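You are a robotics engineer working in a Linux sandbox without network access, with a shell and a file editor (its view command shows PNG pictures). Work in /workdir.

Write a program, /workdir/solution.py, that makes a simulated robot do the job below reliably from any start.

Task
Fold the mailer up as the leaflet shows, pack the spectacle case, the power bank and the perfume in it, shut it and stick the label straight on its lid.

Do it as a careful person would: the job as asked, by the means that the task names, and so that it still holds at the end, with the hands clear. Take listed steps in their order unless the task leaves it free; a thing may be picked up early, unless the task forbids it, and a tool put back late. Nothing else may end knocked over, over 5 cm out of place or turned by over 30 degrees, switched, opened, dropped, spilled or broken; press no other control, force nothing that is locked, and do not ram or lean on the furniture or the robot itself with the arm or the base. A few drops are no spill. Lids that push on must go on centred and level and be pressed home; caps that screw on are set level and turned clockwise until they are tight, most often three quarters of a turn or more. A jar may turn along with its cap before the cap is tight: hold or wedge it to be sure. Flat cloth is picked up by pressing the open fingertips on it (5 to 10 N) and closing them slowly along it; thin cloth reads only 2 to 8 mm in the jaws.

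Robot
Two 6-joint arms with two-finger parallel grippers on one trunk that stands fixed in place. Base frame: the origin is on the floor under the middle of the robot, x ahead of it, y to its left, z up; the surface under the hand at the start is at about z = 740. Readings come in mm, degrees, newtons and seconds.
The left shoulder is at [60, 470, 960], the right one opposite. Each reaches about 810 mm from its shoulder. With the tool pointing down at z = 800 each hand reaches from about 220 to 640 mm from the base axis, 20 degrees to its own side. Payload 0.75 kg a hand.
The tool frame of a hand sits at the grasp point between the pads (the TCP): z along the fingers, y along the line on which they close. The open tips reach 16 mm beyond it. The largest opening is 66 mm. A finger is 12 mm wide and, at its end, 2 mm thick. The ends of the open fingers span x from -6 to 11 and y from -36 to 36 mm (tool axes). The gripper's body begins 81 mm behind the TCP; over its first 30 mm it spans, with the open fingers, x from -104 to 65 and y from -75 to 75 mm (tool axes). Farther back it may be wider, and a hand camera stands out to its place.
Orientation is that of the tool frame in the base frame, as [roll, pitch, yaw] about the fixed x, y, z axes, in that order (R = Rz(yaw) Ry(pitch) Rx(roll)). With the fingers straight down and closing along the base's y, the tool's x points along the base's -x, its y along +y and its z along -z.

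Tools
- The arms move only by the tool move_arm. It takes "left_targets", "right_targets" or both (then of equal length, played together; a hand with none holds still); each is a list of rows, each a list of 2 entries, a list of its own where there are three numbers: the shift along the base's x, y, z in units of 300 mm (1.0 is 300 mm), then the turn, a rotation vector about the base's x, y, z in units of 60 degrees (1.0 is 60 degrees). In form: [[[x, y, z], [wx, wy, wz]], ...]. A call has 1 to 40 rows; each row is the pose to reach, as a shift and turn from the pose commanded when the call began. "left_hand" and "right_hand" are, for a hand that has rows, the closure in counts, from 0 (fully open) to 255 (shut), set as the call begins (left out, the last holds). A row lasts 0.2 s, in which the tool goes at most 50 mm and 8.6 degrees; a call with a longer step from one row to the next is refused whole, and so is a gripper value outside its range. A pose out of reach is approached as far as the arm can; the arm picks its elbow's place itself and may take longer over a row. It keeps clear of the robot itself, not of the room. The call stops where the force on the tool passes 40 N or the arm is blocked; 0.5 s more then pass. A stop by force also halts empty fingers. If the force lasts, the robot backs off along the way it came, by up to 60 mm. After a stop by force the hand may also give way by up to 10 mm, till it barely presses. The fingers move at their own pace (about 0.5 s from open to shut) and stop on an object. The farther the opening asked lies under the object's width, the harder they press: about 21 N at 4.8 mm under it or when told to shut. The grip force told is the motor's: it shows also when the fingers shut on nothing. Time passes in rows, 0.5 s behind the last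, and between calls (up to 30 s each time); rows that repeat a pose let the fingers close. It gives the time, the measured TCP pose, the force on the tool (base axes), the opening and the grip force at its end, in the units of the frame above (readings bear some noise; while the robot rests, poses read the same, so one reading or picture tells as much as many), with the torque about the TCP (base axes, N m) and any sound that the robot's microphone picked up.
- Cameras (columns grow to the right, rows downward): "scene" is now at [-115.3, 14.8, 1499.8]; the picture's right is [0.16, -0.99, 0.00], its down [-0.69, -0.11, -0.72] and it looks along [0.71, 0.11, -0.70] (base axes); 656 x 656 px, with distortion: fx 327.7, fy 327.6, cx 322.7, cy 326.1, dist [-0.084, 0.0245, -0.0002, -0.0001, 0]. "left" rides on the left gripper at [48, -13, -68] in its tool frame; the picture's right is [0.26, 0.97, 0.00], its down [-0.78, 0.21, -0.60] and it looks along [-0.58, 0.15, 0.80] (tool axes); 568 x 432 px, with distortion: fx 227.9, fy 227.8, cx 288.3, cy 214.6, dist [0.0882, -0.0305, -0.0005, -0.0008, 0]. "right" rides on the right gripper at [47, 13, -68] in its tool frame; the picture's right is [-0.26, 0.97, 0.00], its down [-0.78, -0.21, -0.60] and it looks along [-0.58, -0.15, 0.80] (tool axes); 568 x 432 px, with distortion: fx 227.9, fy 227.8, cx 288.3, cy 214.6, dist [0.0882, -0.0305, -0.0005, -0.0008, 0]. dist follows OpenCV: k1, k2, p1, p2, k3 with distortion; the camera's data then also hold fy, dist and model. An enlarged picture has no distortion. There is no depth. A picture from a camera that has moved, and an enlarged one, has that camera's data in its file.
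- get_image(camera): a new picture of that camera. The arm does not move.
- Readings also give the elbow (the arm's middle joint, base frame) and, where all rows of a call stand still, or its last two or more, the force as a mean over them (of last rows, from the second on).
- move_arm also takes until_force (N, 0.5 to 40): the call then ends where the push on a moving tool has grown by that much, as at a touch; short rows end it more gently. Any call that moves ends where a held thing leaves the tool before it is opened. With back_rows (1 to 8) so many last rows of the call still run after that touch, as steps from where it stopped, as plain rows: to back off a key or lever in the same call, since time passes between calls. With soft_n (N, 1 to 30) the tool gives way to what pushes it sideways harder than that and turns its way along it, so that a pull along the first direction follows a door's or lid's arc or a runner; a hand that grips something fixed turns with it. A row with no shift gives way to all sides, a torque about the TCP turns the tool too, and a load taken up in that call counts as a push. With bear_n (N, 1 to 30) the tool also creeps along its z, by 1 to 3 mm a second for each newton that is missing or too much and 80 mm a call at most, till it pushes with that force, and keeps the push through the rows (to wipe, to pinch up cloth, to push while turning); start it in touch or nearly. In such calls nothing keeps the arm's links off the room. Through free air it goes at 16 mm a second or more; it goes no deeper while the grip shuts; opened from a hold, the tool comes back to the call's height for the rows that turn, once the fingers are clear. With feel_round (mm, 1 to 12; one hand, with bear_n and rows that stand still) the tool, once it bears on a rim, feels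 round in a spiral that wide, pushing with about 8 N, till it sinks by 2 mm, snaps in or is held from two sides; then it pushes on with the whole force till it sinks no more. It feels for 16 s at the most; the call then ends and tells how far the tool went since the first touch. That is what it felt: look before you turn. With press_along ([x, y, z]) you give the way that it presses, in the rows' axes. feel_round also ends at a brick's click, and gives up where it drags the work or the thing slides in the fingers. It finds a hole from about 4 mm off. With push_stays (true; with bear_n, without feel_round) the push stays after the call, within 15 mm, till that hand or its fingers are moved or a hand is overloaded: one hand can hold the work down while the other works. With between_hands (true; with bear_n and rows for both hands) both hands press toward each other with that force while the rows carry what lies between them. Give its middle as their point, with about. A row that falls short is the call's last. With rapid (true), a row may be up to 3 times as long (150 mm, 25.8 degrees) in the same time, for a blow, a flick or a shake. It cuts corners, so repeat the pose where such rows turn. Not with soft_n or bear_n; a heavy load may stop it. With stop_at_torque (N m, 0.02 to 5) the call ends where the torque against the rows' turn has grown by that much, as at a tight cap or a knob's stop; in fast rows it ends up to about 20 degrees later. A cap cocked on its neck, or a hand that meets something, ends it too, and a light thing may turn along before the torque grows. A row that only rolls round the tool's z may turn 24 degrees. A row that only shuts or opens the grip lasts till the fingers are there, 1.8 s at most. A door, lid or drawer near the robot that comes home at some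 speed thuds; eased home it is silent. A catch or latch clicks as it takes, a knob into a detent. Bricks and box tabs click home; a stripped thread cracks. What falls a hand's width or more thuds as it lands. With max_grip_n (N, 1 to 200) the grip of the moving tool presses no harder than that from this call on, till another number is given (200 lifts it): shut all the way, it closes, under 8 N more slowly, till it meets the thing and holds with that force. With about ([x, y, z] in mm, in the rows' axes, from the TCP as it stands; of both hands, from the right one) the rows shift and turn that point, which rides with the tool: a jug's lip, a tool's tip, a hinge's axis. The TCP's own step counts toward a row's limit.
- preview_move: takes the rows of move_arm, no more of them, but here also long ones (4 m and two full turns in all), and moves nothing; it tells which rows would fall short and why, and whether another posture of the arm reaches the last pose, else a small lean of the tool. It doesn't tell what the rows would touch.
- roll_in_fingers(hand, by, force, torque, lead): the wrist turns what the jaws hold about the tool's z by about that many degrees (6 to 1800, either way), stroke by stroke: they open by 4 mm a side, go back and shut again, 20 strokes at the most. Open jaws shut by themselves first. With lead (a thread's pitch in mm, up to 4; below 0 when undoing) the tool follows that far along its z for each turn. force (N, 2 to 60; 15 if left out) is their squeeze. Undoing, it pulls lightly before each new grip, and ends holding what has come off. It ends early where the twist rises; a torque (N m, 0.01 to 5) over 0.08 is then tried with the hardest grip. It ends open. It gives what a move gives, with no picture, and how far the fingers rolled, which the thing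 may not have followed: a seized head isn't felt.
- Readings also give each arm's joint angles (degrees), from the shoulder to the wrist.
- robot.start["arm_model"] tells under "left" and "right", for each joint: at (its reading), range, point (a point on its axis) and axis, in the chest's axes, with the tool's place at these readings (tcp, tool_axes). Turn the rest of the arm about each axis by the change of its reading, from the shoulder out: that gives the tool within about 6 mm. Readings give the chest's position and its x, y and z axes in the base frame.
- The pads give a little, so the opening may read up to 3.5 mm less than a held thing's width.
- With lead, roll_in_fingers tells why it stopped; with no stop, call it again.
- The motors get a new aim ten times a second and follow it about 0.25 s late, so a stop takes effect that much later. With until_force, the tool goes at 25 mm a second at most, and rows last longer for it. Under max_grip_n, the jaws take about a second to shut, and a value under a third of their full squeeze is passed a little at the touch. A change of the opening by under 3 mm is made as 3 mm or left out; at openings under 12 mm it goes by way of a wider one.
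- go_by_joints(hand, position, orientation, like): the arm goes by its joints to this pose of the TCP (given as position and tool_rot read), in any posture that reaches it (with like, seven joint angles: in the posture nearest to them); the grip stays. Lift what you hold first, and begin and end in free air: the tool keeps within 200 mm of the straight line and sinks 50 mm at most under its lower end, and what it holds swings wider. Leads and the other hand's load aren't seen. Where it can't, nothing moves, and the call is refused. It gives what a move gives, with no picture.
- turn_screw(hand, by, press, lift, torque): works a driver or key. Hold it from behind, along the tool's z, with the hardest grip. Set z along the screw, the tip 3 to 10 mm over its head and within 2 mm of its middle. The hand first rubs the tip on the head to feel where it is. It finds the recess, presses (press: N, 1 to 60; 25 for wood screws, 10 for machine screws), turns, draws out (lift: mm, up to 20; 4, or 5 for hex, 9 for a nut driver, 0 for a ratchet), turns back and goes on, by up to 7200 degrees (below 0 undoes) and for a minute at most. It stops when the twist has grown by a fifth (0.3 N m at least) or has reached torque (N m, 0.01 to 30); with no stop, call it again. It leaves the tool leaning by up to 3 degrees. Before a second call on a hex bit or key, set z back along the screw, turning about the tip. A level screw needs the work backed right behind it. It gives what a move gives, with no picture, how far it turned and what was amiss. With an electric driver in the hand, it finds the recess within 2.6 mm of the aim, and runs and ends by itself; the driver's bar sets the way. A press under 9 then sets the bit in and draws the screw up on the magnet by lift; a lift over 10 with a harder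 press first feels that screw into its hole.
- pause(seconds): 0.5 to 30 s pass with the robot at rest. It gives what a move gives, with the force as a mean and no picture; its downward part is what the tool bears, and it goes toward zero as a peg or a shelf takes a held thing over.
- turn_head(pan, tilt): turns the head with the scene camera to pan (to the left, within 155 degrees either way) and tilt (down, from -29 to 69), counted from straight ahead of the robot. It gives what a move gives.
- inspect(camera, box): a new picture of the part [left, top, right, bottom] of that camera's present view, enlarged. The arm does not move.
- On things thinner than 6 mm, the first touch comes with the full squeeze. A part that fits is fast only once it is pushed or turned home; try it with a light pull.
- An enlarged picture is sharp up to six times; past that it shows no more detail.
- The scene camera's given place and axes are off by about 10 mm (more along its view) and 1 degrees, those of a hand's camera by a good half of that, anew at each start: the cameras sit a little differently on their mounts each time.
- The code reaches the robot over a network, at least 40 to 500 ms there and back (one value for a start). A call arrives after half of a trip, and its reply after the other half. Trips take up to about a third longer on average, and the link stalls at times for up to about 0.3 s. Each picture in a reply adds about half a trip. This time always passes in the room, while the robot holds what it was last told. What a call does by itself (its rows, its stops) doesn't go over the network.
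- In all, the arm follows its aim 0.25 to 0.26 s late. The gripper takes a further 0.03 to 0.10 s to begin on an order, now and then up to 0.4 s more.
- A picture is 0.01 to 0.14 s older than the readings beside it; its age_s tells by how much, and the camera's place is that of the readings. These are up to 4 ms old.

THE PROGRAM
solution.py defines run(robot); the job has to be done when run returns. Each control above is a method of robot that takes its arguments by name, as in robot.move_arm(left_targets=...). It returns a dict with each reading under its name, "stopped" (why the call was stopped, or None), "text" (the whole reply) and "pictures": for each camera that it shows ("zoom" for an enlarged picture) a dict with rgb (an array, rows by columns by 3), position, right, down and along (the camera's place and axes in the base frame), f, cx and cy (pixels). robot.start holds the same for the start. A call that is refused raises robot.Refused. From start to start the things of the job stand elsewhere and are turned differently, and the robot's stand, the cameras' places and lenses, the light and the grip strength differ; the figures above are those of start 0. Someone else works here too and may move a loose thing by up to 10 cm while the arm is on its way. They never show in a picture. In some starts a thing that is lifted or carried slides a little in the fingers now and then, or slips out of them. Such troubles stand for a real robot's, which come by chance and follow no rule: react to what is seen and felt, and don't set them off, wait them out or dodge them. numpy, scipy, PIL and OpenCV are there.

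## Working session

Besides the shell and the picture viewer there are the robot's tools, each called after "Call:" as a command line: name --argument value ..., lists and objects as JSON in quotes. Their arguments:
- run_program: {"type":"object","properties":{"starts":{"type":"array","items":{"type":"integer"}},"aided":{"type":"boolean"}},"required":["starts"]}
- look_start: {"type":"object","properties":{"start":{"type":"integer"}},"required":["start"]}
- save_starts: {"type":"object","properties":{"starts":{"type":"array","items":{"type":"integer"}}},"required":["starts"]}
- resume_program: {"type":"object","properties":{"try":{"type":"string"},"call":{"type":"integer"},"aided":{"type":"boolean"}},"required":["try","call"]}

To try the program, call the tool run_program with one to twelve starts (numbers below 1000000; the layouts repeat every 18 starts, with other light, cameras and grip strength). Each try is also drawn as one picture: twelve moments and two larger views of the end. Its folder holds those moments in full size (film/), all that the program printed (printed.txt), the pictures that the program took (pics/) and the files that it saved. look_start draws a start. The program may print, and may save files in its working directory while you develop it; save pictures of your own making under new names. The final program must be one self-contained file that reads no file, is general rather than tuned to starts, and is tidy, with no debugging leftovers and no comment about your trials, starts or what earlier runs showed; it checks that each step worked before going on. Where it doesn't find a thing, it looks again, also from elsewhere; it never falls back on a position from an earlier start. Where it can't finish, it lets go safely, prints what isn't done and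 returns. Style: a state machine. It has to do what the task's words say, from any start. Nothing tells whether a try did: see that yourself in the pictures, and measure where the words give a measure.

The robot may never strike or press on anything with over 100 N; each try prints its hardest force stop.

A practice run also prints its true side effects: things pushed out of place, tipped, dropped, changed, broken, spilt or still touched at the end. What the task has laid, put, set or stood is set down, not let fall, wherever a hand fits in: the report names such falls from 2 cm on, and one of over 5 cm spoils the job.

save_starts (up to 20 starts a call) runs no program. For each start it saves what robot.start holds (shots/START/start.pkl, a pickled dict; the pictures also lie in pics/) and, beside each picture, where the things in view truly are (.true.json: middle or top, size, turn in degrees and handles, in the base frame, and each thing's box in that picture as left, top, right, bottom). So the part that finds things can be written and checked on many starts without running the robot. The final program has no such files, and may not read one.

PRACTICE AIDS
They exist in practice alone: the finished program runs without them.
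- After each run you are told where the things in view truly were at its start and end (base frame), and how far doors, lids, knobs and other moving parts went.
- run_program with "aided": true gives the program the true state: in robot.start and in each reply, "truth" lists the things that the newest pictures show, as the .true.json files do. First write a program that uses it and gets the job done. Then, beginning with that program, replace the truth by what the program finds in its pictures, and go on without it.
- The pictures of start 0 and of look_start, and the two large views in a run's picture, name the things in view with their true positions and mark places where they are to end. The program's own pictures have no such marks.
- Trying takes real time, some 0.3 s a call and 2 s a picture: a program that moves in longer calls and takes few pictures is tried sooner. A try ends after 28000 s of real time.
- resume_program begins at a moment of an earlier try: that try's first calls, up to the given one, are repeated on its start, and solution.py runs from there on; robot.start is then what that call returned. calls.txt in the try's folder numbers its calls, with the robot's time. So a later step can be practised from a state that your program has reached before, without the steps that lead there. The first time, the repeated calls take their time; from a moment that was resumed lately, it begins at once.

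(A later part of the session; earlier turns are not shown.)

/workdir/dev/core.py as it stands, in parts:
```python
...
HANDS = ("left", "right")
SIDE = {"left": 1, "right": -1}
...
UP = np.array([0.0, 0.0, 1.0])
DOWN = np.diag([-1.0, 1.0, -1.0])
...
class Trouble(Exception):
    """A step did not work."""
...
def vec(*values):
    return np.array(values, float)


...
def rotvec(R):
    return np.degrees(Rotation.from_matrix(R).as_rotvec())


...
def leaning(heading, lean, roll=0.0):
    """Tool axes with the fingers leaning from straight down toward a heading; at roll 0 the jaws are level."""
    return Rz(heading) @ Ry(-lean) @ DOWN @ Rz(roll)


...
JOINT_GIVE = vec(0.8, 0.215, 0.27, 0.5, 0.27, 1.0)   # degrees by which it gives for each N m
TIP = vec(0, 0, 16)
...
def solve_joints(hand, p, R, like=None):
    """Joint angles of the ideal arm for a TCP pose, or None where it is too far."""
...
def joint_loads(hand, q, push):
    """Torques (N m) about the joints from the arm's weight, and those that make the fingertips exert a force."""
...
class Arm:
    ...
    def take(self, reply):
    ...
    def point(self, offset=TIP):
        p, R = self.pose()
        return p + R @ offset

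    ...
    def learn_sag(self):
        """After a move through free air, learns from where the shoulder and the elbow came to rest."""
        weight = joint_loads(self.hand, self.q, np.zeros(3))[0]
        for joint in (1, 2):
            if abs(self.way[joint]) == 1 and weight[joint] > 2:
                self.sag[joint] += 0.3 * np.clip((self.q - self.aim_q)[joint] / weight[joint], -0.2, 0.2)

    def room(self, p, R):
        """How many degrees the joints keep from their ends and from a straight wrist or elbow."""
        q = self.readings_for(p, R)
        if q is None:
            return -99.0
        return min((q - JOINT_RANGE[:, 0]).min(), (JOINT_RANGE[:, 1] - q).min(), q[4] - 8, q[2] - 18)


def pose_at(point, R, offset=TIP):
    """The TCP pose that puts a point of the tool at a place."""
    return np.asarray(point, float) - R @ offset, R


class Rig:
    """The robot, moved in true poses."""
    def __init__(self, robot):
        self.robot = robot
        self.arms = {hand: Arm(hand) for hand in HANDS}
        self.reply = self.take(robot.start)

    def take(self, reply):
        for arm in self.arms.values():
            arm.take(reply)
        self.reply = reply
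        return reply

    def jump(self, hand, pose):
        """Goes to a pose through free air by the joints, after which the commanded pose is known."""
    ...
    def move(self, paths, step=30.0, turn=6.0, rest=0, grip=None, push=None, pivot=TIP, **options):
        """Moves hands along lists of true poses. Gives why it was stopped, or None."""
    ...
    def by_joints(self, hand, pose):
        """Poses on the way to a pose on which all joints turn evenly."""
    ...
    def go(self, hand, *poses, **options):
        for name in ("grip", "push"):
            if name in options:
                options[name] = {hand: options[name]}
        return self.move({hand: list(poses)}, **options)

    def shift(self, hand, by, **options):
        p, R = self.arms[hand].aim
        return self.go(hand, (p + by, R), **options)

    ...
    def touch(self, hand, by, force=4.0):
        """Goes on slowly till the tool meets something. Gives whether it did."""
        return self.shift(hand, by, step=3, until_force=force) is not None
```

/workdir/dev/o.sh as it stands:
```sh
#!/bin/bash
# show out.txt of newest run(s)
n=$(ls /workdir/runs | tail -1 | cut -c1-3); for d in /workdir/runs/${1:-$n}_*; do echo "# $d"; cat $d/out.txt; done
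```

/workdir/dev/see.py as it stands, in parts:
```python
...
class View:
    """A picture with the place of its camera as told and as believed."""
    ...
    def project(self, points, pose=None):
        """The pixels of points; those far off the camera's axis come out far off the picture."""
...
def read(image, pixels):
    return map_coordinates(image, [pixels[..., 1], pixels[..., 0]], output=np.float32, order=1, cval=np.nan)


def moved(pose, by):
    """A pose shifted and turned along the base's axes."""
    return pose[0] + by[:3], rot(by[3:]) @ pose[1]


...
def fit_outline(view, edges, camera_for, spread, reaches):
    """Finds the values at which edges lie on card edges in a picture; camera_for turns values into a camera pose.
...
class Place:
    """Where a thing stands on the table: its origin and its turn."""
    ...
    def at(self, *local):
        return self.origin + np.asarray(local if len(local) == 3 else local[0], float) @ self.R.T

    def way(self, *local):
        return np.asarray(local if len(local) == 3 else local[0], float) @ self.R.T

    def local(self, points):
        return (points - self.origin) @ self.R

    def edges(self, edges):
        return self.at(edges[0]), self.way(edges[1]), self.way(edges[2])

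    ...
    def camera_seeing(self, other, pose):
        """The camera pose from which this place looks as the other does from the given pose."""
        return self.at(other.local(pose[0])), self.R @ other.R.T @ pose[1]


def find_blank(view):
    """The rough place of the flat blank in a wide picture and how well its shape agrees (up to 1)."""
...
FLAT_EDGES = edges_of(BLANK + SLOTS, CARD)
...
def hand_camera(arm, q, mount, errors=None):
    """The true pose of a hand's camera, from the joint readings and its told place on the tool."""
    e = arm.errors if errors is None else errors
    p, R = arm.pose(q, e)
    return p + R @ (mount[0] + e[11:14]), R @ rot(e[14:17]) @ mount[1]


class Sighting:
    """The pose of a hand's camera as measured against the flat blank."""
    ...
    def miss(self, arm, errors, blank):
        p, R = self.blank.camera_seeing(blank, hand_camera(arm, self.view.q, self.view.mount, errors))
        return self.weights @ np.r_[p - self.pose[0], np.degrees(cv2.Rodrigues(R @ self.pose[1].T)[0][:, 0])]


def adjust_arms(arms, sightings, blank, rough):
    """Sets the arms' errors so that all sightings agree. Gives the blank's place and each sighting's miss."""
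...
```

```bash
cd /workdir/dev && python3 - <<'E'
s=open('core.py').read()
s=s.replace('''        self.reply = self.take(robot.start)
''','''        self.scene_error = np.zeros(6)
        self.scene = None
        self.reply = self.take(robot.start)
''')
s+='''
    def look(self, camera, at=None, half=None):
        """A picture of a camera; with a point and a half width, an enlarged one of what lies round that point."""
        if at is None:
            view = View(self.robot.get_image(camera=camera)["pictures"][camera])
        else:
            middle = self.scene.project(at)
            size = half * self.scene.focal[0] / ((at - self.scene.pose[0]) @ self.scene.pose[1][:, 2])
            box = np.clip(np.r_[middle - size, middle + size], 0, self.scene.rgb.shape[0]).astype(int)
            view = View(self.robot.inspect(camera=camera, box=box.tolist())["pictures"]["zoom"])
        if camera == "scene":
            view.pose = moved(view.told, self.scene_error)
            if at is None:
                self.scene = view
        else:
            arm = self.arms[camera]
            p, R = arm.read
            view.hand, view.q, view.mount = camera, arm.q, (R.T @ (view.told[0] - p), R.T @ view.told[1])
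            view.pose = hand_camera(arm, view.q, view.mount)
        return view
'''
open('core.py','w').write(s)
E
cat > job0.py <<'E'


# ---------------------------------------------------------------- the job

# Where each hand looks at the blank from: fingertip x, y, z by the blank's axes; heading, lean and roll of the left hand.
STATIONS = ((70, 90, 170, -60, 10, -90), (40, 120, 130, -90, 40, -90), (-40, 40, 110, -40, 45, -50),
            (130, 60, 120, -130, 40, -130), (20, 20, 100, -90, 25, -150), (-30, 180, 110, -60, 20, -40),
            (150, 10, 110, -70, 35, -80), (0, 200, 100, -100, 45, -110), (-60, 0, 120, -20, 30, -110),
            (60, 100, 80, -80, 5, -30))


class Setup:
    """Finds the blank and learns from it where the hands and the cameras truly are."""

    def __init__(self, robot):
        self.robot, self.rig = robot, Rig(robot)
        self.arms = self.rig.arms
        self.box = None

    def park(self, *hands):
        self.rig.move({hand: self.rig.by_joints(hand, (vec(270, 440 * SIDE[hand], 1040), DOWN)) for hand in hands},
                      step=45, turn=8)

    def survey(self):
        for hand in HANDS:
            self.rig.jump(hand, self.arms[hand].pose())
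        self.park(*HANDS)
        for pan, tilt in ((5, 56), (25, 50), (-20, 50)):
            self.rig.take(self.robot.turn_head(pan=pan, tilt=tilt))
            self.box, score = find_blank(self.rig.look("scene"))
            if score > 0.5:
                return
        raise Trouble("the flat mailer is not in sight")

    def calibrate(self):
        rig, rough, sightings = self.rig, self.box, []
        for hand in HANDS:
            s, arm, own = SIDE[hand], self.arms[hand], []
            for x, y, z, heading, lean, roll in STATIONS:
                pose = pose_at(self.box.at(x, s * y, z), leaning(s * heading, lean, s * roll))
                if arm.room(*pose) < 8:
                    continue
                rig.go(hand, *rig.by_joints(hand, pose), step=45, turn=8)
                arm.learn_sag()
                view = rig.look(hand)
                if own:
                    sighting = Sighting(view, self.box, (30, 20, 12, 6, 3, 2) if len(own) < 3 else (12, 6, 3, 2))
                else:
                    sighting = Sighting(view, find_blank(view)[0] or self.box, (45, 30, 20, 12, 6, 3, 2))
                if sighting.count < 40:
                    continue
                own.append(sighting)
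                self.box, misses = adjust_arms(self.arms, sightings + own, self.box, rough)
                arm.aim = arm.pose(arm.aim_q)
                say(hand, sighting.count, misses, self.box.origin, self.box.angle)
            if len(own) < 5:
                raise Trouble(f"the {hand} hand's camera does not see the mailer well")
            sightings += own
            self.park(hand)
        for arm in self.arms.values():
            arm.aim = arm.pose(arm.aim_q)
        view = rig.look("scene", self.box.at(90, 0, 0), 290)
        seen = find_blank(view)[0] or self.box
        pose = self.box.camera_seeing(seen, view.pose)
        view.pose = pose
        by = fit_outline(view, self.box.edges(FLAT_EDGES), lambda v: moved(pose, v), vec(30, 30, 30, 2, 2, 2), (20, 10, 5, 2))[0]
        pose = moved(pose, by)
        rig.scene_error = np.r_[pose[0] - view.told[0], rotvec(pose[1] @ view.told[1].T)]
        rig.scene.pose = moved(rig.scene.told, rig.scene_error)
E
cat > dbg.py <<'E'


# ---- development only
import pickle, base64, zlib, time
np.set_printoptions(precision=1,suppress=True,linewidth=200)
_out=open('out.txt','w'); LOG=[]; TRUTH={}; CALLS=[0]; NOW=[0]; JOB=[None]; RESUME=None
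def say(*a): print(*[round(float(x),1) if isinstance(x,(float,np.floating)) else x for x in a],file=_out,flush=True)
def note(r):
    NOW[0]=r.get('t',NOW[0])
    for x in (r.get('truth') or []): TRUTH[x['name']]=dict(x,t=NOW[0])
class Spy:
    def __init__(s,robot): s._r=robot; s.start=robot.start; s.Refused=robot.Refused
    def __getattr__(s,name):
        f=getattr(s._r,name)
        def g(**k):
            CALLS[0]+=1
            r=f(**k); note(r)
            if r.get('stopped') and 'as much as was asked' not in r['stopped']: say('   STOP',CALLS[0],r['stopped'][:160])
            if name=='move_arm':
                for line in r['text'].split('\n'):
                    if any(w in line for w in ('sound','click','short','thud','left the tool','itself')): say('   TEXT',CALLS[0],line[:200])
            return r
        return g
_look=Rig.look
def _logged(rig,camera,at=None,half=None,name=None):
    v=_look(rig,camera,at,half); j=JOB[0]
    LOG.append(dict(name=name or getattr(j,'state',''),cam=camera,call=CALLS[0],pic=dict(rgb=v.rgb,f=v.focal[0],fy=v.focal[1],cx=v.centre[0],cy=v.centre[1],dist=v.dist,position=v.pose[0],right=v.pose[1][:,0],down=v.pose[1][:,1],along=v.pose[1][:,2]),
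       told=v.told,mount=getattr(v,'mount',None),truth=dict(TRUTH),now=NOW[0],q={h:a.q for h,a in rig.arms.items()},pose={h:a.pose() for h,a in rig.arms.items()},gap={h:a.gap for h,a in rig.arms.items()},errors={h:a.errors.copy() for h,a in rig.arms.items()},
       box=None if j is None or j.box is None else (*j.box.origin[:2],j.box.angle)))
    return v
Rig.look=_logged
def snap(name,X=0,Y=0,Z=40,half=190):
    j=JOB[0]; return j.rig.look('scene',j.box.at(X,Y,Z),half,name=str(name))
def save(): pickle.dump(LOG,open('log.pkl','wb'))
def angles(only=None):
    ab=lambda n:''.join(w[0] for w in n.split()[1:])+('' if n!='mailer lid' else 'id')
    return ' '.join(f"{ab(n)}={t['now']:.0f}{'' if t['t']==NOW[0] else '?'}" for n,t in sorted(TRUTH.items()) if 'now' in t and (ab(n) in only.split() if only else abs(t['now'])>0.6))
def true_mailer():
    m=TRUTH['mailer']; return vec(m['centre'][0],m['centre'][1],m['yaw']+90)
def plain(x):
    if isinstance(x,View): return ('View',dict(x.__dict__,rgb=np.zeros(x.rgb.shape,np.uint8),light=None,brown=None))
    if type(x).__module__==Place.__module__ and hasattr(x,'__dict__'): return (type(x).__name__,{k:plain(v) for k,v in x.__dict__.items() if k not in('robot','reply')})
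    if isinstance(x,dict): return {k:plain(v) for k,v in x.items()}
    if isinstance(x,list): return [plain(v) for v in x]
    return x
def unplain(x):
    if isinstance(x,tuple) and len(x)==2 and isinstance(x[0],str) and isinstance(x[1],dict):
        o=object.__new__(globals()[x[0]]); o.__dict__.update({k:unplain(v) for k,v in x[1].items()}); return o
    if isinstance(x,dict): return {k:unplain(v) for k,v in x.items()}
    if isinstance(x,list): return [unplain(v) for v in x]
    return x
def checkpoint(name):
    j=JOB[0]; j.rig.take(j.robot.pause(seconds=0.5))
    d=plain({k:v for k,v in j.__dict__.items() if k not in('robot','arms')})
    open(f'ck_{name}.txt','w').write(f"{CALLS[0]} "+base64.b64encode(zlib.compress(pickle.dumps((d,TRUTH)))).decode()); say('## checkpoint',name,CALLS[0],NOW[0])
def restore(j):
    if not RESUME: return False
    n,b=RESUME.split(); CALLS[0]=int(n); d,T=pickle.loads(zlib.decompress(base64.b64decode(b))); TRUTH.update(T); d=unplain(d)
    rig=d.pop('rig')
    for h in HANDS: j.arms[h].__dict__.update(rig.arms[h].__dict__)
    j.rig.__dict__.update({k:v for k,v in rig.__dict__.items() if k!='arms'}); j.__dict__.update(d)
    return True
def guarded(f):
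    def run(robot):
        note(robot.start); t=time.time()
        try: f(Spy(robot))
        except Exception:
            import traceback; say(traceback.format_exc()); print('EXC',traceback.format_exc()[-300:])
        save(); say('real',round(time.time()-t),'robot',NOW[0],'calls',CALLS[0])
    return run
E
cat > mk.sh <<'E'
#!/bin/bash
# mk.sh files... ; CK="RUN name" embeds a checkpoint
cd /workdir/dev; cat "$@" > ../solution.py
if [ -n "$CK" ]; then set -- $CK; f=$(ls -d /workdir/runs/$1_${3:-*}/ck_$2.txt | head -1); echo "RESUME='$(cat $f)'" >> ../solution.py; echo "resume $(basename $(dirname $f)) call $(cut -d' ' -f1 $f)"; fi
python3 -m py_compile ../solution.py
E
cat > e7.py <<'E'
@guarded
def run(robot):
    j=JOB[0]=Setup(robot); rig=j.rig
    j.survey(); say(j.box.origin,j.box.angle,true_mailer()); j.calibrate()
    say('true',true_mailer(),'scene',rig.scene_error)
    for h in HANDS: say(h,j.arms[h].errors,j.arms[h].sag*10)
    checkpoint('cal')
    B=j.box
    for h in HANDS:
        s=SIDE[h]; A=j.arms[h]
        for X,Y,hd,ln,ro in [(0,30,-90,35,-90),(0,200,-90,40,-90),(170,50,-60,35,-90),(-40,80,-90,10,-90),(-30,0,-30,40,-90),(100,60,-130,40,-90)]:
            R=leaning(s*hd,ln,s*ro)
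            if A.room(*pose_at(B.at(X,s*Y,12),R))<5: continue
            rig.go(h,*rig.by_joints(h,pose_at(B.at(X,s*Y,70),R)),pose_at(B.at(X,s*Y,15),R),grip=255); m=rig.miss(h); rig.touch(h,-30*UP)
            say(h,X,Y,'miss',m,'touch',B.local(A.point()),A.force)
            rig.look(h,name='touch')
            rig.shift(h,70*UP)
        j.park(h)
E
./mk.sh core.py see.py job0.py dbg.py e7.py
```

```text
(no output)
```

Call:
run_program --starts '[8,1]' --aided true

```text
start 8: the program ran to its end; ended at 152 s after 71 calls; force stops 0; side effects: none; picture: runs/013_start8/film.png
truly, at the start (base frame, mm): mailer middle [331.0, 29.0, 741.0], turned -85.0 degrees; spectacle case middle [365.0, 404.0, 753.0], turned -94.0 degrees; mailer inside top [335.0, 29.0, 743.0], turned -85.0 degrees; power bank middle [522.0, 293.0, 750.0], turned -154.0 degrees; perfume middle [411.0, 292.0, 753.0], turned -17.0 degrees; label middle [397.0, -391.0, 815.0], turned -86.0 degrees; mailer left inner wall middle [315.0, 227.0, 741.0], turned to 0.0 degrees (shut 90.0, open 0.0); mailer right front ear middle [251.0, -99.0, 741.0], turned to -0.0 degrees (shut 90.0, open 0.0); mailer right outer wall middle [341.0, -101.0, 741.0], turned to -0.0 degrees (shut 90.0, open 0.0); mailer left wall top middle [318.0, 193.0, 741.0], turned to 0.0 degrees (shut 90.0, open 0.0); mailer front wall middle [241.0, 21.0, 741.0], turned to 0.0 degrees (shut 90.0, open 0.0); mailer left back ear middle [410.0, 156.0, 741.0], turned to 0.0 degrees (shut 90.0, open 0.0); mailer right wall top middle [343.0, -136.0, 741.0], turned to 0.0 degrees (shut 90.0, open 0.0); mailer left lid wing middle [501.0, 153.0, 741.0], turned to 0.0 degrees (shut 90.0, open 0.0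); mailer right inner wall middle [346.0, -170.0, 741.0], turned to 0.0 degrees (shut 90.0, open 0.0); mailer left outer wall middle [320.0, 158.0, 741.0], turned to -0.0 degrees (shut 90.0, open 0.0)
truly, at the end (base frame, mm): mailer middle [333.0, 26.0, 742.0], turned -86.0 degrees; spectacle case middle [365.0, 404.0, 753.0], turned -94.0 degrees; mailer inside top [337.0, 26.0, 743.0], turned -86.0 degrees; power bank middle [522.0, 293.0, 750.0], turned -154.0 degrees; perfume middle [411.0, 292.0, 753.0], turned -17.0 degrees; label middle [397.0, -391.0, 815.0], turned -86.0 degrees; mailer left back ear middle [413.0, 153.0, 742.0], turned to 0.0 degrees (shut 90.0, open 0.0); mailer back wall middle [423.0, 33.0, 742.0], turned to -0.0 degrees (shut 90.0, open 0.0); mailer left lid wing middle [504.0, 150.0, 742.0], turned to 0.0 degrees (shut 90.0, open 0.0); mailer lid middle [512.0, 39.0, 742.0], turned to 0.0 degrees (shut 90.0, open 0.0); mailer left outer wall middle [323.0, 155.0, 742.0], turned to 0.0 degrees (shut 90.0, open 0.0); mailer left wall top middle [320.0, 190.0, 742.0], turned to -0.0 degrees (shut 90.0, open 0.0); mailer left inner wall middle [318.0, 224.0, 742.0], turned to 0.0 degrees (shut 90.0, open 0.0); mailer tuck flap middle [597.0, 46.0, 742.0], turned to 0.0 degrees (shut 90.0, open 0.0); mailer left front ear middle [235.0, 140.0, 742.0], turned to 0.0 degrees (shut 90.0, open 0.0); mailer right back ear middle [431.0, -88.0, 742.0], turned to 0.0 degrees (shut 90.0, open 0.0)
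truly, parts that move: mailer left inner wall turns from 90 (shut) to 0 (open) degrees: 0 at the start, 0 to 0 on the way, 0 at the end; mailer right front ear turns from 90 (shut) to 0 (open) degrees: -0 at the start, -0 to -0 on the way, 0 at the end; mailer right outer wall turns from 90 (shut) to 0 (open) degrees: -0 at the start, -0 to -0 on the way, 0 at the end; mailer left wall top turns from 90 (shut) to 0 (open) degrees: 0 at the start, 0 to 0 on the way, -0 at the end; mailer front wall turns from 90 (shut) to 0 (open) degrees: 0 at the start, 0 to 0 on the way, 0 at the end; mailer left back ear turns from 90 (shut) to 0 (open) degrees: 0 at the start, 0 to 0 on the way, 0 at the end; mailer right wall top turns from 90 (shut) to 0 (open) degrees: 0 at the start, 0 to 0 on the way, -0 at the end; mailer left lid wing turns from 90 (shut) to 0 (open) degrees: 0 at the start, 0 to 0 on the way, 0 at the end
EXC ution.py", line 651, in g
    r=f(**k); note(r)
           ~~~~~~~~~~~~^^
Refused: row 1 steps farther than a row can; nothing moved

start 1: the program ran to its end; ended at 115 s after 62 calls; force stops 0; side effects: lp box is still touched; picture: runs/013_start1/film.png
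truly, at the start (base frame, mm): mailer middle [346.0, 21.0, 741.0], turned -125.0 degrees; spectacle case middle [302.0, 358.0, 753.0], turned -120.0 degrees; mailer inside top [349.0, 19.0, 743.0], turned -125.0 degrees; power bank middle [488.0, 332.0, 750.0], turned 152.0 degrees; perfume middle [339.0, 470.0, 753.0], turned -4.0 degrees; label middle [459.0, -283.0, 815.0], turned -114.0 degrees; mailer front wall middle [273.0, 73.0, 741.0], turned to 0.0 degrees (shut 90.0, open 0.0); mailer right outer wall middle [271.0, -85.0, 741.0], turned to -0.0 degrees (shut 90.0, open 0.0); mailer right front ear middle [203.0, -26.0, 741.0], turned to -0.0 degrees (shut 90.0, open 0.0); mailer right wall top middle [251.0, -113.0, 741.0], turned to 0.0 degrees (shut 90.0, open 0.0); mailer back wall middle [420.0, -31.0, 741.0], turned to -0.0 degrees (shut 90.0, open 0.0); mailer right back ear middle [349.0, -129.0, 741.0], turned to 0.0 degrees (shut 90.0, open 0.0); mailer right inner wall middle [231.0, -141.0, 741.0], turned to 0.0 degrees (shut 90.0, open 0.0); mailer left front ear middle [343.0, 172.0, 741.0], turned to -0.0 degrees (shut 90.0, open 0.0); mailer left outer wall middle [421.0, 127.0, 741.0], turned to -0.0 degrees (shut 90.0, open 0.0); mailer left back ear middle [489.0, 69.0, 741.0], turned to 0.0 degrees (shut 90.0, open 0.0)
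truly, at the end (base frame, mm): mailer middle [349.0, 17.0, 741.0], turned -126.0 degrees; spectacle case middle [302.0, 358.0, 753.0], turned -120.0 degrees; mailer inside top [352.0, 15.0, 743.0], turned -126.0 degrees; power bank middle [488.0, 332.0, 750.0], turned 152.0 degrees; perfume middle [339.0, 470.0, 753.0], turned -4.0 degrees; label middle [459.0, -283.0, 815.0], turned -114.0 degrees; mailer front wall middle [275.0, 69.0, 742.0], turned to 0.0 degrees (shut 90.0, open 0.0); mailer back wall middle [422.0, -36.0, 742.0], turned to 0.0 degrees (shut 90.0, open 0.0); mailer left front ear middle [346.0, 167.0, 742.0], turned to 0.0 degrees (shut 90.0, open 0.0); mailer right front ear middle [206.0, -30.0, 742.0], turned to 0.0 degrees (shut 90.0, open 0.0); mailer left outer wall middle [424.0, 123.0, 742.0], turned to 0.0 degrees (shut 90.0, open 0.0); mailer right outer wall middle [273.0, -89.0, 742.0], turned to 0.0 degrees (shut 90.0, open 0.0); mailer left wall top middle [444.0, 151.0, 742.0], turned to -0.0 degrees (shut 90.0, open 0.0); mailer right wall top middle [253.0, -117.0, 742.0], turned to -0.0 degrees (shut 90.0, open 0.0); mailer left back ear middle [492.0, 64.0, 742.0], turned to 0.0 degrees (shut 90.0, open 0.0); mailer right back ear middle [351.0, -134.0, 742.0], turned to 0.0 degrees (shut 90.0, open 0.0)
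truly, parts that move: mailer front wall turns from 90 (shut) to 0 (open) degrees: 0 at the start, 0 to 0 on the way, 0 at the end; mailer right outer wall turns from 90 (shut) to 0 (open) degrees: -0 at the start, -0 to -0 on the way, 0 at the end; mailer right front ear turns from 90 (shut) to 0 (open) degrees: -0 at the start, -0 to -0 on the way, 0 at the end; mailer right wall top turns from 90 (shut) to 0 (open) degrees: 0 at the start, 0 to 0 on the way, -0 at the end; mailer back wall turns from 90 (shut) to 0 (open) degrees: -0 at the start, -0 to -0 on the way, 0 at the end; mailer right back ear turns from 90 (shut) to 0 (open) degrees: 0 at the start, 0 to 0 on the way, 0 at the end; mailer right inner wall turns from 90 (shut) to 0 (open) degrees: 0 at the start, 0 to 0 on the way, 0 at the end; mailer left front ear turns from 90 (shut) to 0 (open) degrees: -0 at the start, -0 to -0 on the way, 0 at the end
EXC )
           ~~~~~~~~~^^^^^^^^^^^^^^^^^^^^^^^^^^^^^^^^
  File "solution.py", line 251, in move
    rows = self.rows_for(paths, pushes, step, turn, pivot)
  File "solution.py", line 242, in rows_for
    raise Trouble(f"the {hand} hand does not reach")
<run_path>.Trouble: the left hand does not reach
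```

```bash
cd /workdir && dev/o.sh | cut -c1-220
```

```text
# /workdir/runs/013_start1
[390.  44. 740.] -36 [346.  21. -35.]
left 105 [4.] [389.7  43.9 740. ] -35.4
left 105 [0.3 0.1] [386.8  43.8 740. ] -33.9
left 83 [0.7 0.4 0.7] [376.4  34.6 740. ] -34.4
left 68 [0.7 0.6 0.9 0.5] [373.2  33.6 740. ] -33.9
left 56 [0.9 0.9 1.2 0.6 1.5] [374.5  32.2 740. ] -33.9
left 101 [0.9 0.8 1.3 0.8 1.7 0.7] [374.1  31.8 740. ] -33.8
left 84 [1.  0.8 1.4 1.  1.6 0.6 0.5] [374.7  30.4 740. ] -33.7
right 118 [1.1 0.8 1.5 0.9 1.5 0.8 0.5 5.3] [373.2  29.2 740. ] -34.2
right 147 [1.1 0.7 1.8 0.9 1.5 1.  0.7 2.8 5.3] [370.5  28.2 740. ] -34.9
right 121 [1.1 0.8 1.5 0.9 1.5 0.7 0.5 1.  0.6 0.8] [358.   21.6 740. ] -36.5
right 140 [1.  0.8 1.4 1.  1.6 0.6 0.5 1.6 0.5 0.7 1.1] [349.6  16.6 740. ] -36.7
right 110 [1.  0.8 1.4 1.  1.6 0.6 0.5 2.  0.6 0.5 1.1 0.9] [350.6  17.  740. ] -36.6
right 129 [1.  0.8 1.4 1.  1.6 0.6 0.5 2.5 0.9 0.6 1.  0.9 1.4] [351.5  15.9 740. ] -36.5
right 81 [1.  0.8 1.4 1.  1.6 0.6 0.5 2.5 1.  0.7 1.2 0.9 1.4 2.9] [351.9  14.8 740. ] -36.4
right 170 [1.  0.8 1.4 1.  1.6 0.6 0.5 2.4 0.8 0.9 1.3 1.1 1.3 3.  0.8] [352.1  15.1 740. ] -36.4
right 126 [1.  0.8 1.4 1.  1.6 0.6 0.5 2.4 0.8 0.8 1.4 1.2 1.3 3.1 0.8 0.6] [351.7  15.1 740. ] -36.4
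true [346.  21. -35.] scene [  2.7  17.3 -18.7  -1.    1.   -2.8]
left [ 0.  -0.3  0.1  2.6 -1.9  0.5  0.6  1.  -3.3 -0.4 -0.3  0.5 -0.   5.3  0.2 -0.4  0. ] [0.  1.5 1.5 7.  6.  0. ]
right [-0.5  0.5 -0.4 -0.9  1.7  0.2  3.3  2.3  3.4 -0.9 -0.4  1.8  2.2 -3.6 -0.2 -0.2 -0. ] [0.  1.6 1.5 7.  6.  0. ]
## checkpoint cal 41 69.5
left 0 30 miss [ 0.  -0.2 -0.8] touch [ 4.5 28.5  6.6] [-0.2 -1.8  3.1]
left 0 200 miss [ -0.5   0.3 -11.3] touch [  2.8 199.9   6.5] [ 2.  -0.9  2.4]
left 170 50 miss [  0.6   2.1 -12.7] touch [173.8  47.1   8.7] [ 0.2 -0.6  1.9]
left -40 80 miss [  0.3   2.3 -16.4] touch [-40.1  77.6   5.3] [-0.1  0.5  1.6]
left -30 0 miss [-1.   1.8 -8.7] touch [-24.7  -2.9   5.8] [ 0.3 -2.   1.2]
Traceback (most recent call last):
  File "solution.py", line 700, in run
    try: f(Spy(robot))
         ~^^^^^^^^^^^^
  File "solution.py", line 721, in run
    rig.shift(h,70*UP)
    ~~~~~~~~~^^^^^^^^^
  File "solution.py", line 304, in shift
    return self.go(hand, (p + by, R), **options)
           ~~~~~~~^^^^^^^^^^^^^^^^^^^^^^^^^^^^^^
  File "solution.py", line 300, in go
    return self.move({hand: list(poses)}, **options)
           ~~~~~~~~~^^^^^^^^^^^^^^^^^^^^^^^^^^^^^^^^
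  File "solution.py", line 251, in move
    rows = self.rows_for(paths, pushes, step, turn, pivot)
  File "solution.py", line 242, in rows_for
    raise Trouble(f"the {hand} hand does not reach")
<run_path>.Trouble: the left hand does not reach

real 92 robot 114.3 calls 62
# /workdir/runs/013_start8
[336.  38. 740.] 6 [331.  29.   5.]
left 108 [0.] [337.1  34.9 740. ] 5.7
left 147 [0.4 0.5] [337.8  33.8 740. ] 5.7
left 117 [0.4 0.3 0.2] [335.6  33.3 740. ] 5.9
left 93 [0.5 0.7 0.4 0.4] [335.8  34.6 740. ] 5.7
left 91 [0.8 0.7 0.6 0.4 0.9] [336.1  34.4 740. ] 5.7
left 138 [0.9 0.7 0.7 0.5 0.9 1.1] [336.3  34.8 740. ] 5.7
left 61 [0.8 0.8 0.7 0.4 1.1 1.3 1.9] [336.2  34.9 740. ] 5.6
left 141 [0.8 0.8 0.7 0.5 1.1 1.1 2.  0.7] [336.2  35.5 740. ] 5.6
left 94 [0.9 0.8 0.8 0.7 1.2 1.  2.  0.7 0.3] [336.  36. 740.] 5.6
right 110 [0.9 0.8 0.7 0.7 1.2 1.  2.  0.7 0.3 0.1] [336.2  35.3 740. ] 5.6
right 130 [0.9 0.8 0.8 0.7 1.2 1.  2.  0.7 0.3 0.1 0.1] [337.1  34.6 740. ] 5.7
right 116 [0.9 0.8 0.8 0.7 1.2 1.  2.  0.7 0.3 0.4 0.2 0.4] [332.   31.3 740. ] 5.0
right 88 [0.9 0.8 0.8 0.7 1.2 1.  2.  0.7 0.3 0.7 0.3 1.  1.5] [333.1  32.2 740. ] 5.2
right 131 [0.9 0.8 0.7 0.7 1.2 1.  2.  0.7 0.3 1.  1.1 1.2 1.7 1. ] [334.2  31.2 740. ] 5.3
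right 66 [0.9 0.8 0.7 0.7 1.2 1.  2.  0.7 0.3 0.5 0.9 1.3 2.2 1.1 1.9] [334.2  31.9 740. ] 5.3
right 139 [0.9 0.8 0.7 0.7 1.2 1.  2.  0.7 0.3 0.5 0.7 1.2 2.4 1.2 1.9 0.6] [334.2  31.7 740. ] 5.3
right 88 [0.9 0.8 0.7 0.7 1.2 1.  2.  0.7 0.3 0.5 0.8 1.1 2.6 1.1 1.9 0.6 0.4] [334.1  31.1 740. ] 5.3
true [331.  29.   5.] scene [  1.7 -14.  -16.6   0.   -0.7   0.6]
left [-1.1 -0.2  0.8  1.   0.2 -0.3  0.1 -3.2  0.3  0.4 -0.8 -5.2  2.9  8.2  0.1 -0.  -0. ] [0.  1.4 1.3 7.  6.  0. ]
right [ 1.5  0.1 -0.1 -2.4 -1.4  0.2  0.2  4.4 -2.4 -0.4 -0.9 -0.1 -1.4  5.4 -0.7 -0.3  0. ] [0.  1.3 0.9 7.  6.  0. ]
## checkpoint cal 43 85.6
left 0 30 miss [-0.6 -1.6 -0.9] touch [ 1.8 29.   4. ] [ 1.2 -1.8  2.5]
left 0 200 miss [ 1.7 -0.2 -8. ] touch [  1.3 199.    4.5] [ 0.7 -0.3  2.3]
left 170 50 miss [-0.3 -1.6 -4.3] touch [173.3  49.2   5.6] [ 1.5 -3.1  2.3]
left -40 80 miss [ 0.  -1.6 -9.7] touch [-40.   81.4   3.2] [ 1.4 -1.7  4. ]
   TEXT 62 left hand out of reach, approached as far as the arm can: row 7 (row 7: the arm would meet the robot's body; short by 6.0 mm and 0.0 degrees)
   TEXT 63 left hand out of reach, approached as far as the arm can: row 2 (row 2: the arm would meet the robot's body; short by 5.0 mm and 0.0 degrees)
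left -30 0 miss [ -0.2  -2.  -39.2] touch [-29.7   1.9  53.9] [0.2 0.  1.5]
   TEXT 65 left hand out of reach, approached as far as the arm can: row 3 (row 3: joint 6 at its end (1 is at the shoulder); short by 23.0 mm and 0.0 degrees)
left 100 60 miss [  0.6  -3.4 -47.4] touch [98.  64.2 40.9] [-0.2  0.6 -0.4]
Traceback (most recent call last):
  File "solution.py", line 700, in run
    try: f(Spy(robot))
         ~^^^^^^^^^^^^
  File "solution.py", line 721, in run
    rig.shift(h,70*UP)
    ~~~~~~~~~^^^^^^^^^
  File "solution.py", line 304, in shift
    return self.go(hand, (p + by, R), **options)
           ~~~~~~~^^^^^^^^^^^^^^^^^^^^^^^^^^^^^^
  File "solution.py", line 300, in go
    return self.move({hand: list(poses)}, **options)
           ~~~~~~~~~^^^^^^^^^^^^^^^^^^^^^^^^^^^^^^^^
  File "solution.py", line 264, in move
    stopped = self.take(self.robot.move_arm(**call))["stopped"]
                        ~~~~~~~~~~~~~~~~~~~^^^^^^^^
  File "solution.py", line 651, in g
    r=f(**k); note(r)
Refused: row 1 steps farther than a row can; nothing moved

real 115 robot 151.0 calls 71
```

```bash
cd /workdir/dev
cat > e8.py <<'E'
@guarded
def run(robot):
    j=JOB[0]=Setup(robot); rig=j.rig; restore(j); B=j.box; a=B.angle
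    L,R=j.arms['left'],j.arms['right']
    RL=leaning(a-90,40,-90); RR=leaning(a+90,35,90); off=vec(0,34,16)
    def st(tag,o=off):
        snap(tag,0,150,40,150); say(NOW[0],tag,B.local(L.point(o)),B.R.T@L.force,B.R.T@R.force,angles('low lwt liw'),true_mailer())
    rig.move({'left':rig.by_joints('left',pose_at(B.at(0,234,60),RL,off)),'right':rig.by_joints('right',pose_at(B.at(0,-10,60),RR))},grip={'right':255})
    rig.move({'left':[pose_at(B.at(0,234,12),RL,off)],'right':[pose_at(B.at(0,-10,10),RR)]})
    say(rig.miss('left',off),rig.miss('right'))
    rig.go('right',pose_at(B.at(0,-10,2),RR),step=4); rig.go('right',pose_at(B.at(0,-10,2),RR),push=-14*UP); say(B.local(R.point()),R.force)
    def go(Y,Z,F=0,step=3,Fz=0,o=off):
        rig.go('left',pose_at(B.at(0,Y,Z),RL,o),step=step,push=B.way(0,-F,-Fz),pivot=o); st((Y,Z,F),o)
    go(234,-2); z0=B.local(L.point(off))[2]; say('z0',z0)
    go(228,z0-1.5,2);go(225,z0-1.5,5);go(225,z0+2,6);go(225,z0+6,6);go(224,12,6);go(222,22,5);go(245,22)
    go(235,z0-1);go(220,z0,2);go(218,10,2);go(205,30,step=6);go(185,50,step=6);go(165,70,step=6);go(150,90,step=6);go(230,90,step=20);go(260,20,step=20)
    if TRUTH['mailer left inner wall']['now']<3: return
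    checkpoint('up')
E
CK="013 cal start8" ./mk.sh core.py see.py job0.py dbg.py e8.py
```

```text
resume 013_start8 call 43
```

Call:
resume_program --try "013_start8" --call 43 --aided true

```text
start 8: the program ran to its end; ended at 135 s after 38 calls; force stops 0; side effects: lp box is still touched; picture: runs/014_start8/film.png
truly, at the start (base frame, mm): mailer middle [331.0, 29.0, 741.0], turned -85.0 degrees; spectacle case middle [365.0, 404.0, 753.0], turned -94.0 degrees; mailer inside top [335.0, 29.0, 743.0], turned -85.0 degrees; power bank middle [522.0, 293.0, 750.0], turned -154.0 degrees; perfume middle [411.0, 292.0, 753.0], turned -17.0 degrees; label middle [397.0, -391.0, 815.0], turned -86.0 degrees; mailer left inner wall middle [315.0, 227.0, 741.0], turned to 0.0 degrees (shut 90.0, open 0.0); mailer right front ear middle [251.0, -99.0, 741.0], turned to -0.0 degrees (shut 90.0, open 0.0); mailer right outer wall middle [341.0, -101.0, 741.0], turned to -0.0 degrees (shut 90.0, open 0.0); mailer left wall top middle [318.0, 193.0, 741.0], turned to 0.0 degrees (shut 90.0, open 0.0); mailer front wall middle [241.0, 21.0, 741.0], turned to 0.0 degrees (shut 90.0, open 0.0); mailer left back ear middle [410.0, 156.0, 741.0], turned to 0.0 degrees (shut 90.0, open 0.0); mailer right wall top middle [343.0, -136.0, 741.0], turned to 0.0 degrees (shut 90.0, open 0.0); mailer left lid wing middle [501.0, 153.0, 741.0], turned to 0.0 degrees (shut 90.0, open 0.0); mailer right inner wall middle [346.0, -170.0, 741.0], turned to 0.0 degrees (shut 90.0, open 0.0); mailer left outer wall middle [320.0, 158.0, 741.0], turned to -0.0 degrees (shut 90.0, open 0.0)
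truly, at the end (base frame, mm): mailer middle [332.0, 31.0, 741.0], turned -86.0 degrees; spectacle case middle [365.0, 404.0, 753.0], turned -94.0 degrees; mailer inside top [336.0, 31.0, 743.0], turned -86.0 degrees; power bank middle [522.0, 293.0, 750.0], turned -154.0 degrees; perfume middle [411.0, 292.0, 753.0], turned -17.0 degrees; label middle [397.0, -391.0, 815.0], turned -86.0 degrees; mailer left inner wall middle [317.0, 220.0, 784.0], turned to 0.9 degrees (shut 90.0, open 0.0); mailer left wall top middle [320.0, 189.0, 769.0], turned to 0.8 degrees (shut 90.0, open 0.0); mailer back wall middle [422.0, 38.0, 741.0], turned to 0.0 degrees (shut 90.0, open 0.0); mailer front wall middle [242.0, 24.0, 742.0], turned to 0.0 degrees (shut 90.0, open 0.0); mailer right outer wall middle [342.0, -99.0, 742.0], turned to 0.0 degrees (shut 90.0, open 0.0); mailer left outer wall middle [322.0, 158.0, 755.0], turned to 24.2 degrees (shut 90.0, open 0.0); mailer right front ear middle [252.0, -97.0, 742.0], turned to 0.0 degrees (shut 90.0, open 0.0); mailer right wall top middle [344.0, -133.0, 742.0], turned to -0.0 degrees (shut 90.0, open 0.0); mailer left front ear middle [234.0, 145.0, 742.0], turned to 0.0 degrees (shut 90.0, open 0.0); mailer left back ear middle [412.0, 159.0, 742.0], turned to 0.0 degrees (shut 90.0, open 0.0)
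truly, parts that move: mailer left inner wall turns from 90 (shut) to 0 (open) degrees: 0 at the start, 0 to 8.4 on the way, 0.9 at the end; mailer right front ear turns from 90 (shut) to 0 (open) degrees: -0 at the start, -0 to -0 on the way, 0 at the end; mailer right outer wall turns from 90 (shut) to 0 (open) degrees: -0 at the start, -0 to -0 on the way, 0 at the end; mailer left wall top turns from 90 (shut) to 0 (open) degrees: 0 at the start, 0 to 9.3 on the way, 0.8 at the end; mailer front wall turns from 90 (shut) to 0 (open) degrees: 0 at the start, 0 to 0 on the way, 0 at the end; mailer left back ear turns from 90 (shut) to 0 (open) degrees: 0 at the start, 0 to 0 on the way, 0 at the end; mailer right wall top turns from 90 (shut) to 0 (open) degrees: 0 at the start, 0 to 0 on the way, -0 at the end; mailer left lid wing turns from 90 (shut) to 0 (open) degrees: 0 at the start, 0 to 0 on the way, 0 at the end
```

```bash
cd /workdir && dev/o.sh | cut -c1-220
```

```text
# /workdir/runs/014_start8
[ 3.1 -2.4  1.4] [1.1 1.7 1.4]
[ 0.7 -9.1  3.7] [-3.2 -6.2 20.9]
97.7 (234, -2, 0) [ -0.4 235.6   1.4] [-12.1  16.5  30.4] [-1.5 -3.  19.1] liw=-0 low=0 lwt=-0 [332.  31.   4.]
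z0 1.4
99.7 (228, np.float64(-0.10737965613600409), 2) [  4.2 229.9   1.9] [-1.9  4.7  1.3] [-3.8 -6.7 23.1] liw=-0 low=0 lwt=-0 [332.  31.   4.]
101.5 (225, np.float64(-0.10737965613600409), 5) [  7.5 229.3   2.1] [-1.7 11.3  6.9] [-3.6 -5.6 23.1] liw=-0 low=0 lwt=-0 [332.  31.   4.]
103.4 (225, np.float64(3.392620343863996), 6) [  4.5 229.5   2.4] [ 1.7  9.4 -3.4] [-4.  -5.4 23.2] liw=-0 low=0 lwt=-0 [332.  31.   4.]
105.2 (225, np.float64(7.392620343863996), 6) [  5.6 229.1   6.3] [ 2.8  9.9 -3.5] [-4.2 -5.7 24. ] liw=1 low=1 lwt=1 [332.  31.   4.]
107.0 (224, 12, 6) [ -2.4 217.9  14. ] [ 0.9 -1.  -2.9] [-2.6 -3.7 20.8] liw=1 low=-0 lwt=1 [332.  31.   4.]
109.3 (222, 22, 5) [ -1.9 217.5  22.7] [-0.4 -0.4 -2.9] [-3.1 -4.8 21.2] liw=1 low=-0 lwt=1 [332.  31.   4.]
112.6 (245, 22, 0) [ -1.9 244.3  23.1] [ 2.2  0.1 -3.7] [-2.7 -5.2 21.6] liw=1 low=-0 lwt=1 [332.  31.   4.]
115.6 (235, np.float64(0.3926203438639959), 0) [  0.  236.2   1.6] [-4.6  6.8 11.9] [-1.  -2.9 20.8] liw=1 low=-0 lwt=1 [332.  31.   4.]
118.3 (220, np.float64(1.392620343863996), 2) [  5.  227.6   2.1] [-2.5 12.8 16.2] [-3.9 -4.  23.9] liw=1 low=3 lwt=1 [332.  31.   4.]
120.3 (218, 10, 2) [  1.2 216.4  10.3] [ 0.8 -0.1 -3. ] [-3.9 -5.1 22.5] liw=3 low=6 lwt=3 [332.  31.   4.]
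122.6 (205, 30, 0) [  1.2 207.7  29.3] [ 0.5  0.7 -3.4] [-3.  -4.  21.6] liw=6 low=13 lwt=7 [332.  31.   4.]
125.0 (185, 50, 0) [  2.  187.   49.5] [ 0.   1.2 -3.3] [-2.2 -4.3 22.4] liw=8 low=24 lwt=9 [332.  31.   4.]
127.5 (165, 70, 0) [  1.1 167.2  69.2] [ 1.2  1.5 -2.2] [-2.1 -5.1 23. ] liw=6 low=42 lwt=7 [332.  31.   4.]
129.9 (150, 90, 0) [  1.2 151.6  88. ] [-0.1 -0.7 -4.8] [-2.7 -4.6 20.9] liw=5 low=56 lwt=6 [332.  31.   4.]
132.3 (230, 90, 0) [ -0.9 229.2  89.9] [ 3.2 -1.9 -2.5] [-2.5 -4.7 21.7] liw=1 low=24 lwt=1 [332.  31.   4.]
134.6 (260, 20, 0) [ -2.8 259.3  19.4] [ 0.7 -0.4  2.4] [-3.  -3.8 22. ] liw=1 low=24 lwt=1 [332.  31.   4.]
real 69 robot 134.6 calls 81
```

```bash
cd /workdir/dev && cat > t12.py <<'E'
exec(open('core.py').read())
np.set_printoptions(precision=2,suppress=True,linewidth=200)
def C(h,p,R):
    q=solve_joints(h,*pose_at(p,R)); J=np.array([joint_loads(h,q,e)[1] for e in np.eye(3)])
    return J@np.diag(np.radians(JOINT_GIVE))@J.T*1000,q
for h,p,R in [('left',vec(312,262,741),leaning(-85,40,-90)),('left',vec(312,262,741),leaning(-85,25,-90)),('right',vec(333,20,741),leaning(95,35,90)),('right',vec(333,20,741),leaning(60,35,90)),('left',vec(400,100,741),leaning(-45,45,-90))]:
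    c,q=C(h,p,R); w,v=np.linalg.eigh(c); print(q,'N/mm',1/w,'stiff dir',v[:,0],'Kzz',np.linalg.inv(c)[2,2])
E
python3 t12.py; cat > e8.py <<'E'
@guarded
def run(robot):
    j=JOB[0]=Setup(robot); rig=j.rig; restore(j); B=j.box; a=B.angle
    L,R=j.arms['left'],j.arms['right']
    RL=leaning(a-90,40,-90); RR=leaning(a+90,35,90); off=vec(0,34,16)
    def st(tag,o=off):
        snap(tag,0,110,40,150); say(NOW[0],tag,B.local(L.point(o)),B.R.T@L.force,B.R.T@R.force,angles('low lwt liw'),true_mailer())
    rig.move({'left':rig.by_joints('left',pose_at(B.at(0,234,60),RL,off)),'right':rig.by_joints('right',pose_at(B.at(0,-60,60),RR))},grip={'right':255})
    rig.move({'left':[pose_at(B.at(0,232,12),RL,off)],'right':[pose_at(B.at(0,-60,10),RR)]})
    rig.go('right',pose_at(B.at(0,-60,4),RR),step=4); rig.go('right',pose_at(B.at(0,-60,4),RR),push=-12*UP); say(B.local(R.point()),R.force)
    def go(*pts,F=0,step=3,Fz=0,o=off,show=True):
        rig.go('left',*[pose_at(B.at(0,Y,Z),RL,o) for Y,Z in pts],step=step,push=B.way(0,-F,-Fz),pivot=o)
        if show: st(pts[-1],o)
    go((232,1.5),show=False); go((226,1.5),F=6,Fz=1,show=False); go((226,1.5),(225,12),F=6); go((222,22),F=4); go((245,22),show=False)
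    go((235,1.5),show=False);go((221,1.5),F=2,show=False);go((218,10),(205,30),(185,50),(165,70),(150,90),step=8);go((230,90),step=20)
    RL=leaning(a-90,42,-90); o=TIP
    rig.go('left',pose_at(B.at(0,250,10),RL),grip=255)
    go((170,15),step=20,o=o,show=False)
    for P in [(135,40),(118,45),(100,45),(85,45),(70,42),(55,35)]:
        go(P,step=8,o=o); go((190,45),step=15,o=o)
    checkpoint('up')
    for i in range(2):
        rig.take(robot.pause(seconds=20)); st('wait')
E
CK="013 cal start8" ./mk.sh core.py see.py job0.py dbg.py e8.py
```

```text
[ 16.23  27.04 141.33  97.01  37.13 -71.88] N/mm [5.29 0.89 0.47] stiff dir [-0.34  0.39  0.86] Kzz 4.091395873150427
[ 25.65  21.47 137.94  72.16  22.46 -37.63] N/mm [5.82 0.75 0.5 ] stiff dir [-0.35  0.36  0.87] Kzz 4.529688328077093
[52.27 44.66 90.79 54.81 28.44  1.61] N/mm [4.56 0.42 0.22] stiff dir [ 0.37  0.71 -0.6 ] Kzz 1.8883914489223548
[61.12 41.28 98.3  -6.79  5.46 97.68] N/mm [4.95 0.38 0.23] stiff dir [-0.39 -0.69  0.61] Kzz 2.0710418565401
[  48.47   36.31  119.17 -173.     20.57  -94.1 ] N/mm [5.15 0.42 0.28] stiff dir [-0.51  0.55  0.66] Kzz 2.4875090161046596
resume 013_start8 call 43
```

Call:
resume_program --try "013_start8" --call 43 --aided true

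```text
start 8: the program ran to its end; ended at 207 s after 48 calls; force stops 1, the hardest at 44 N; side effects: lp box is still touched; picture: runs/015_start8/film.png
truly, at the start (base frame, mm): mailer middle [331.0, 29.0, 741.0], turned -85.0 degrees; spectacle case middle [365.0, 404.0, 753.0], turned -94.0 degrees; mailer inside top [335.0, 29.0, 743.0], turned -85.0 degrees; power bank middle [522.0, 293.0, 750.0], turned -154.0 degrees; perfume middle [411.0, 292.0, 753.0], turned -17.0 degrees; label middle [397.0, -391.0, 815.0], turned -86.0 degrees; mailer left inner wall middle [315.0, 227.0, 741.0], turned to 0.0 degrees (shut 90.0, open 0.0); mailer right front ear middle [251.0, -99.0, 741.0], turned to -0.0 degrees (shut 90.0, open 0.0); mailer right outer wall middle [341.0, -101.0, 741.0], turned to -0.0 degrees (shut 90.0, open 0.0); mailer left wall top middle [318.0, 193.0, 741.0], turned to 0.0 degrees (shut 90.0, open 0.0); mailer front wall middle [241.0, 21.0, 741.0], turned to 0.0 degrees (shut 90.0, open 0.0); mailer left back ear middle [410.0, 156.0, 741.0], turned to 0.0 degrees (shut 90.0, open 0.0); mailer right wall top middle [343.0, -136.0, 741.0], turned to 0.0 degrees (shut 90.0, open 0.0); mailer left lid wing middle [501.0, 153.0, 741.0], turned to 0.0 degrees (shut 90.0, open 0.0); mailer right inner wall middle [346.0, -170.0, 741.0], turned to 0.0 degrees (shut 90.0, open 0.0); mailer left outer wall middle [320.0, 158.0, 741.0], turned to -0.0 degrees (shut 90.0, open 0.0)
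truly, at the end (base frame, mm): mailer middle [365.0, -103.0, 741.0], turned -82.0 degrees; spectacle case middle [365.0, 404.0, 753.0], turned -94.0 degrees; power bank middle [522.0, 293.0, 750.0], turned -154.0 degrees; perfume middle [411.0, 292.0, 753.0], turned -17.0 degrees; label middle [397.0, -391.0, 815.0], turned -86.0 degrees; mailer left outer wall middle [347.0, 23.0, 755.0], turned to 26.1 degrees (shut 90.0, open 0.0); mailer left front ear middle [259.0, 5.0, 742.0], turned to 0.0 degrees (shut 90.0, open 0.0); mailer left wall top middle [342.0, 54.0, 770.0], turned to -5.5 degrees (shut 90.0, open 0.0); mailer front wall middle [275.0, -116.0, 742.0], turned to 0.0 degrees (shut 90.0, open 0.0); mailer left back ear middle [436.0, 30.0, 742.0], turned to 0.0 degrees (shut 90.0, open 0.0); mailer back wall middle [454.0, -90.0, 741.0], turned to -0.0 degrees (shut 90.0, open 0.0); mailer left inner wall middle [337.0, 87.0, 775.0], turned to -14.9 degrees (shut 90.0, open 0.0); mailer right outer wall middle [383.0, -232.0, 742.0], turned to 0.0 degrees (shut 90.0, open 0.0); mailer right front ear middle [293.0, -235.0, 742.0], turned to 0.6 degrees (shut 90.0, open 0.0); mailer left lid wing middle [527.0, 32.0, 742.0], turned to 0.0 degrees (shut 90.0, open 0.0); mailer lid middle [542.0, -78.0, 741.0], turned to 0.0 degrees (shut 90.0, open 0.0)
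truly, parts that move: mailer left inner wall turns from 90 (shut) to 0 (open) degrees: 0 at the start, -38.6 to 5.7 on the way, -14.9 at the end; mailer right front ear turns from 90 (shut) to 0 (open) degrees: -0 at the start, -0 to 0.7 on the way, 0.6 at the end; mailer right outer wall turns from 90 (shut) to 0 (open) degrees: -0 at the start, -0 to 0.7 on the way, 0 at the end; mailer left wall top turns from 90 (shut) to 0 (open) degrees: 0 at the start, -20.1 to 6.7 on the way, -5.5 at the end; mailer front wall turns from 90 (shut) to 0 (open) degrees: 0 at the start, 0 to 0 on the way, 0 at the end; mailer left back ear turns from 90 (shut) to 0 (open) degrees: 0 at the start, 0 to 0 on the way, 0 at the end; mailer right wall top turns from 90 (shut) to 0 (open) degrees: 0 at the start, 0 to 0 on the way, 0 at the end; mailer left lid wing turns from 90 (shut) to 0 (open) degrees: 0 at the start, 0 to 0 on the way, 0 at the end
```

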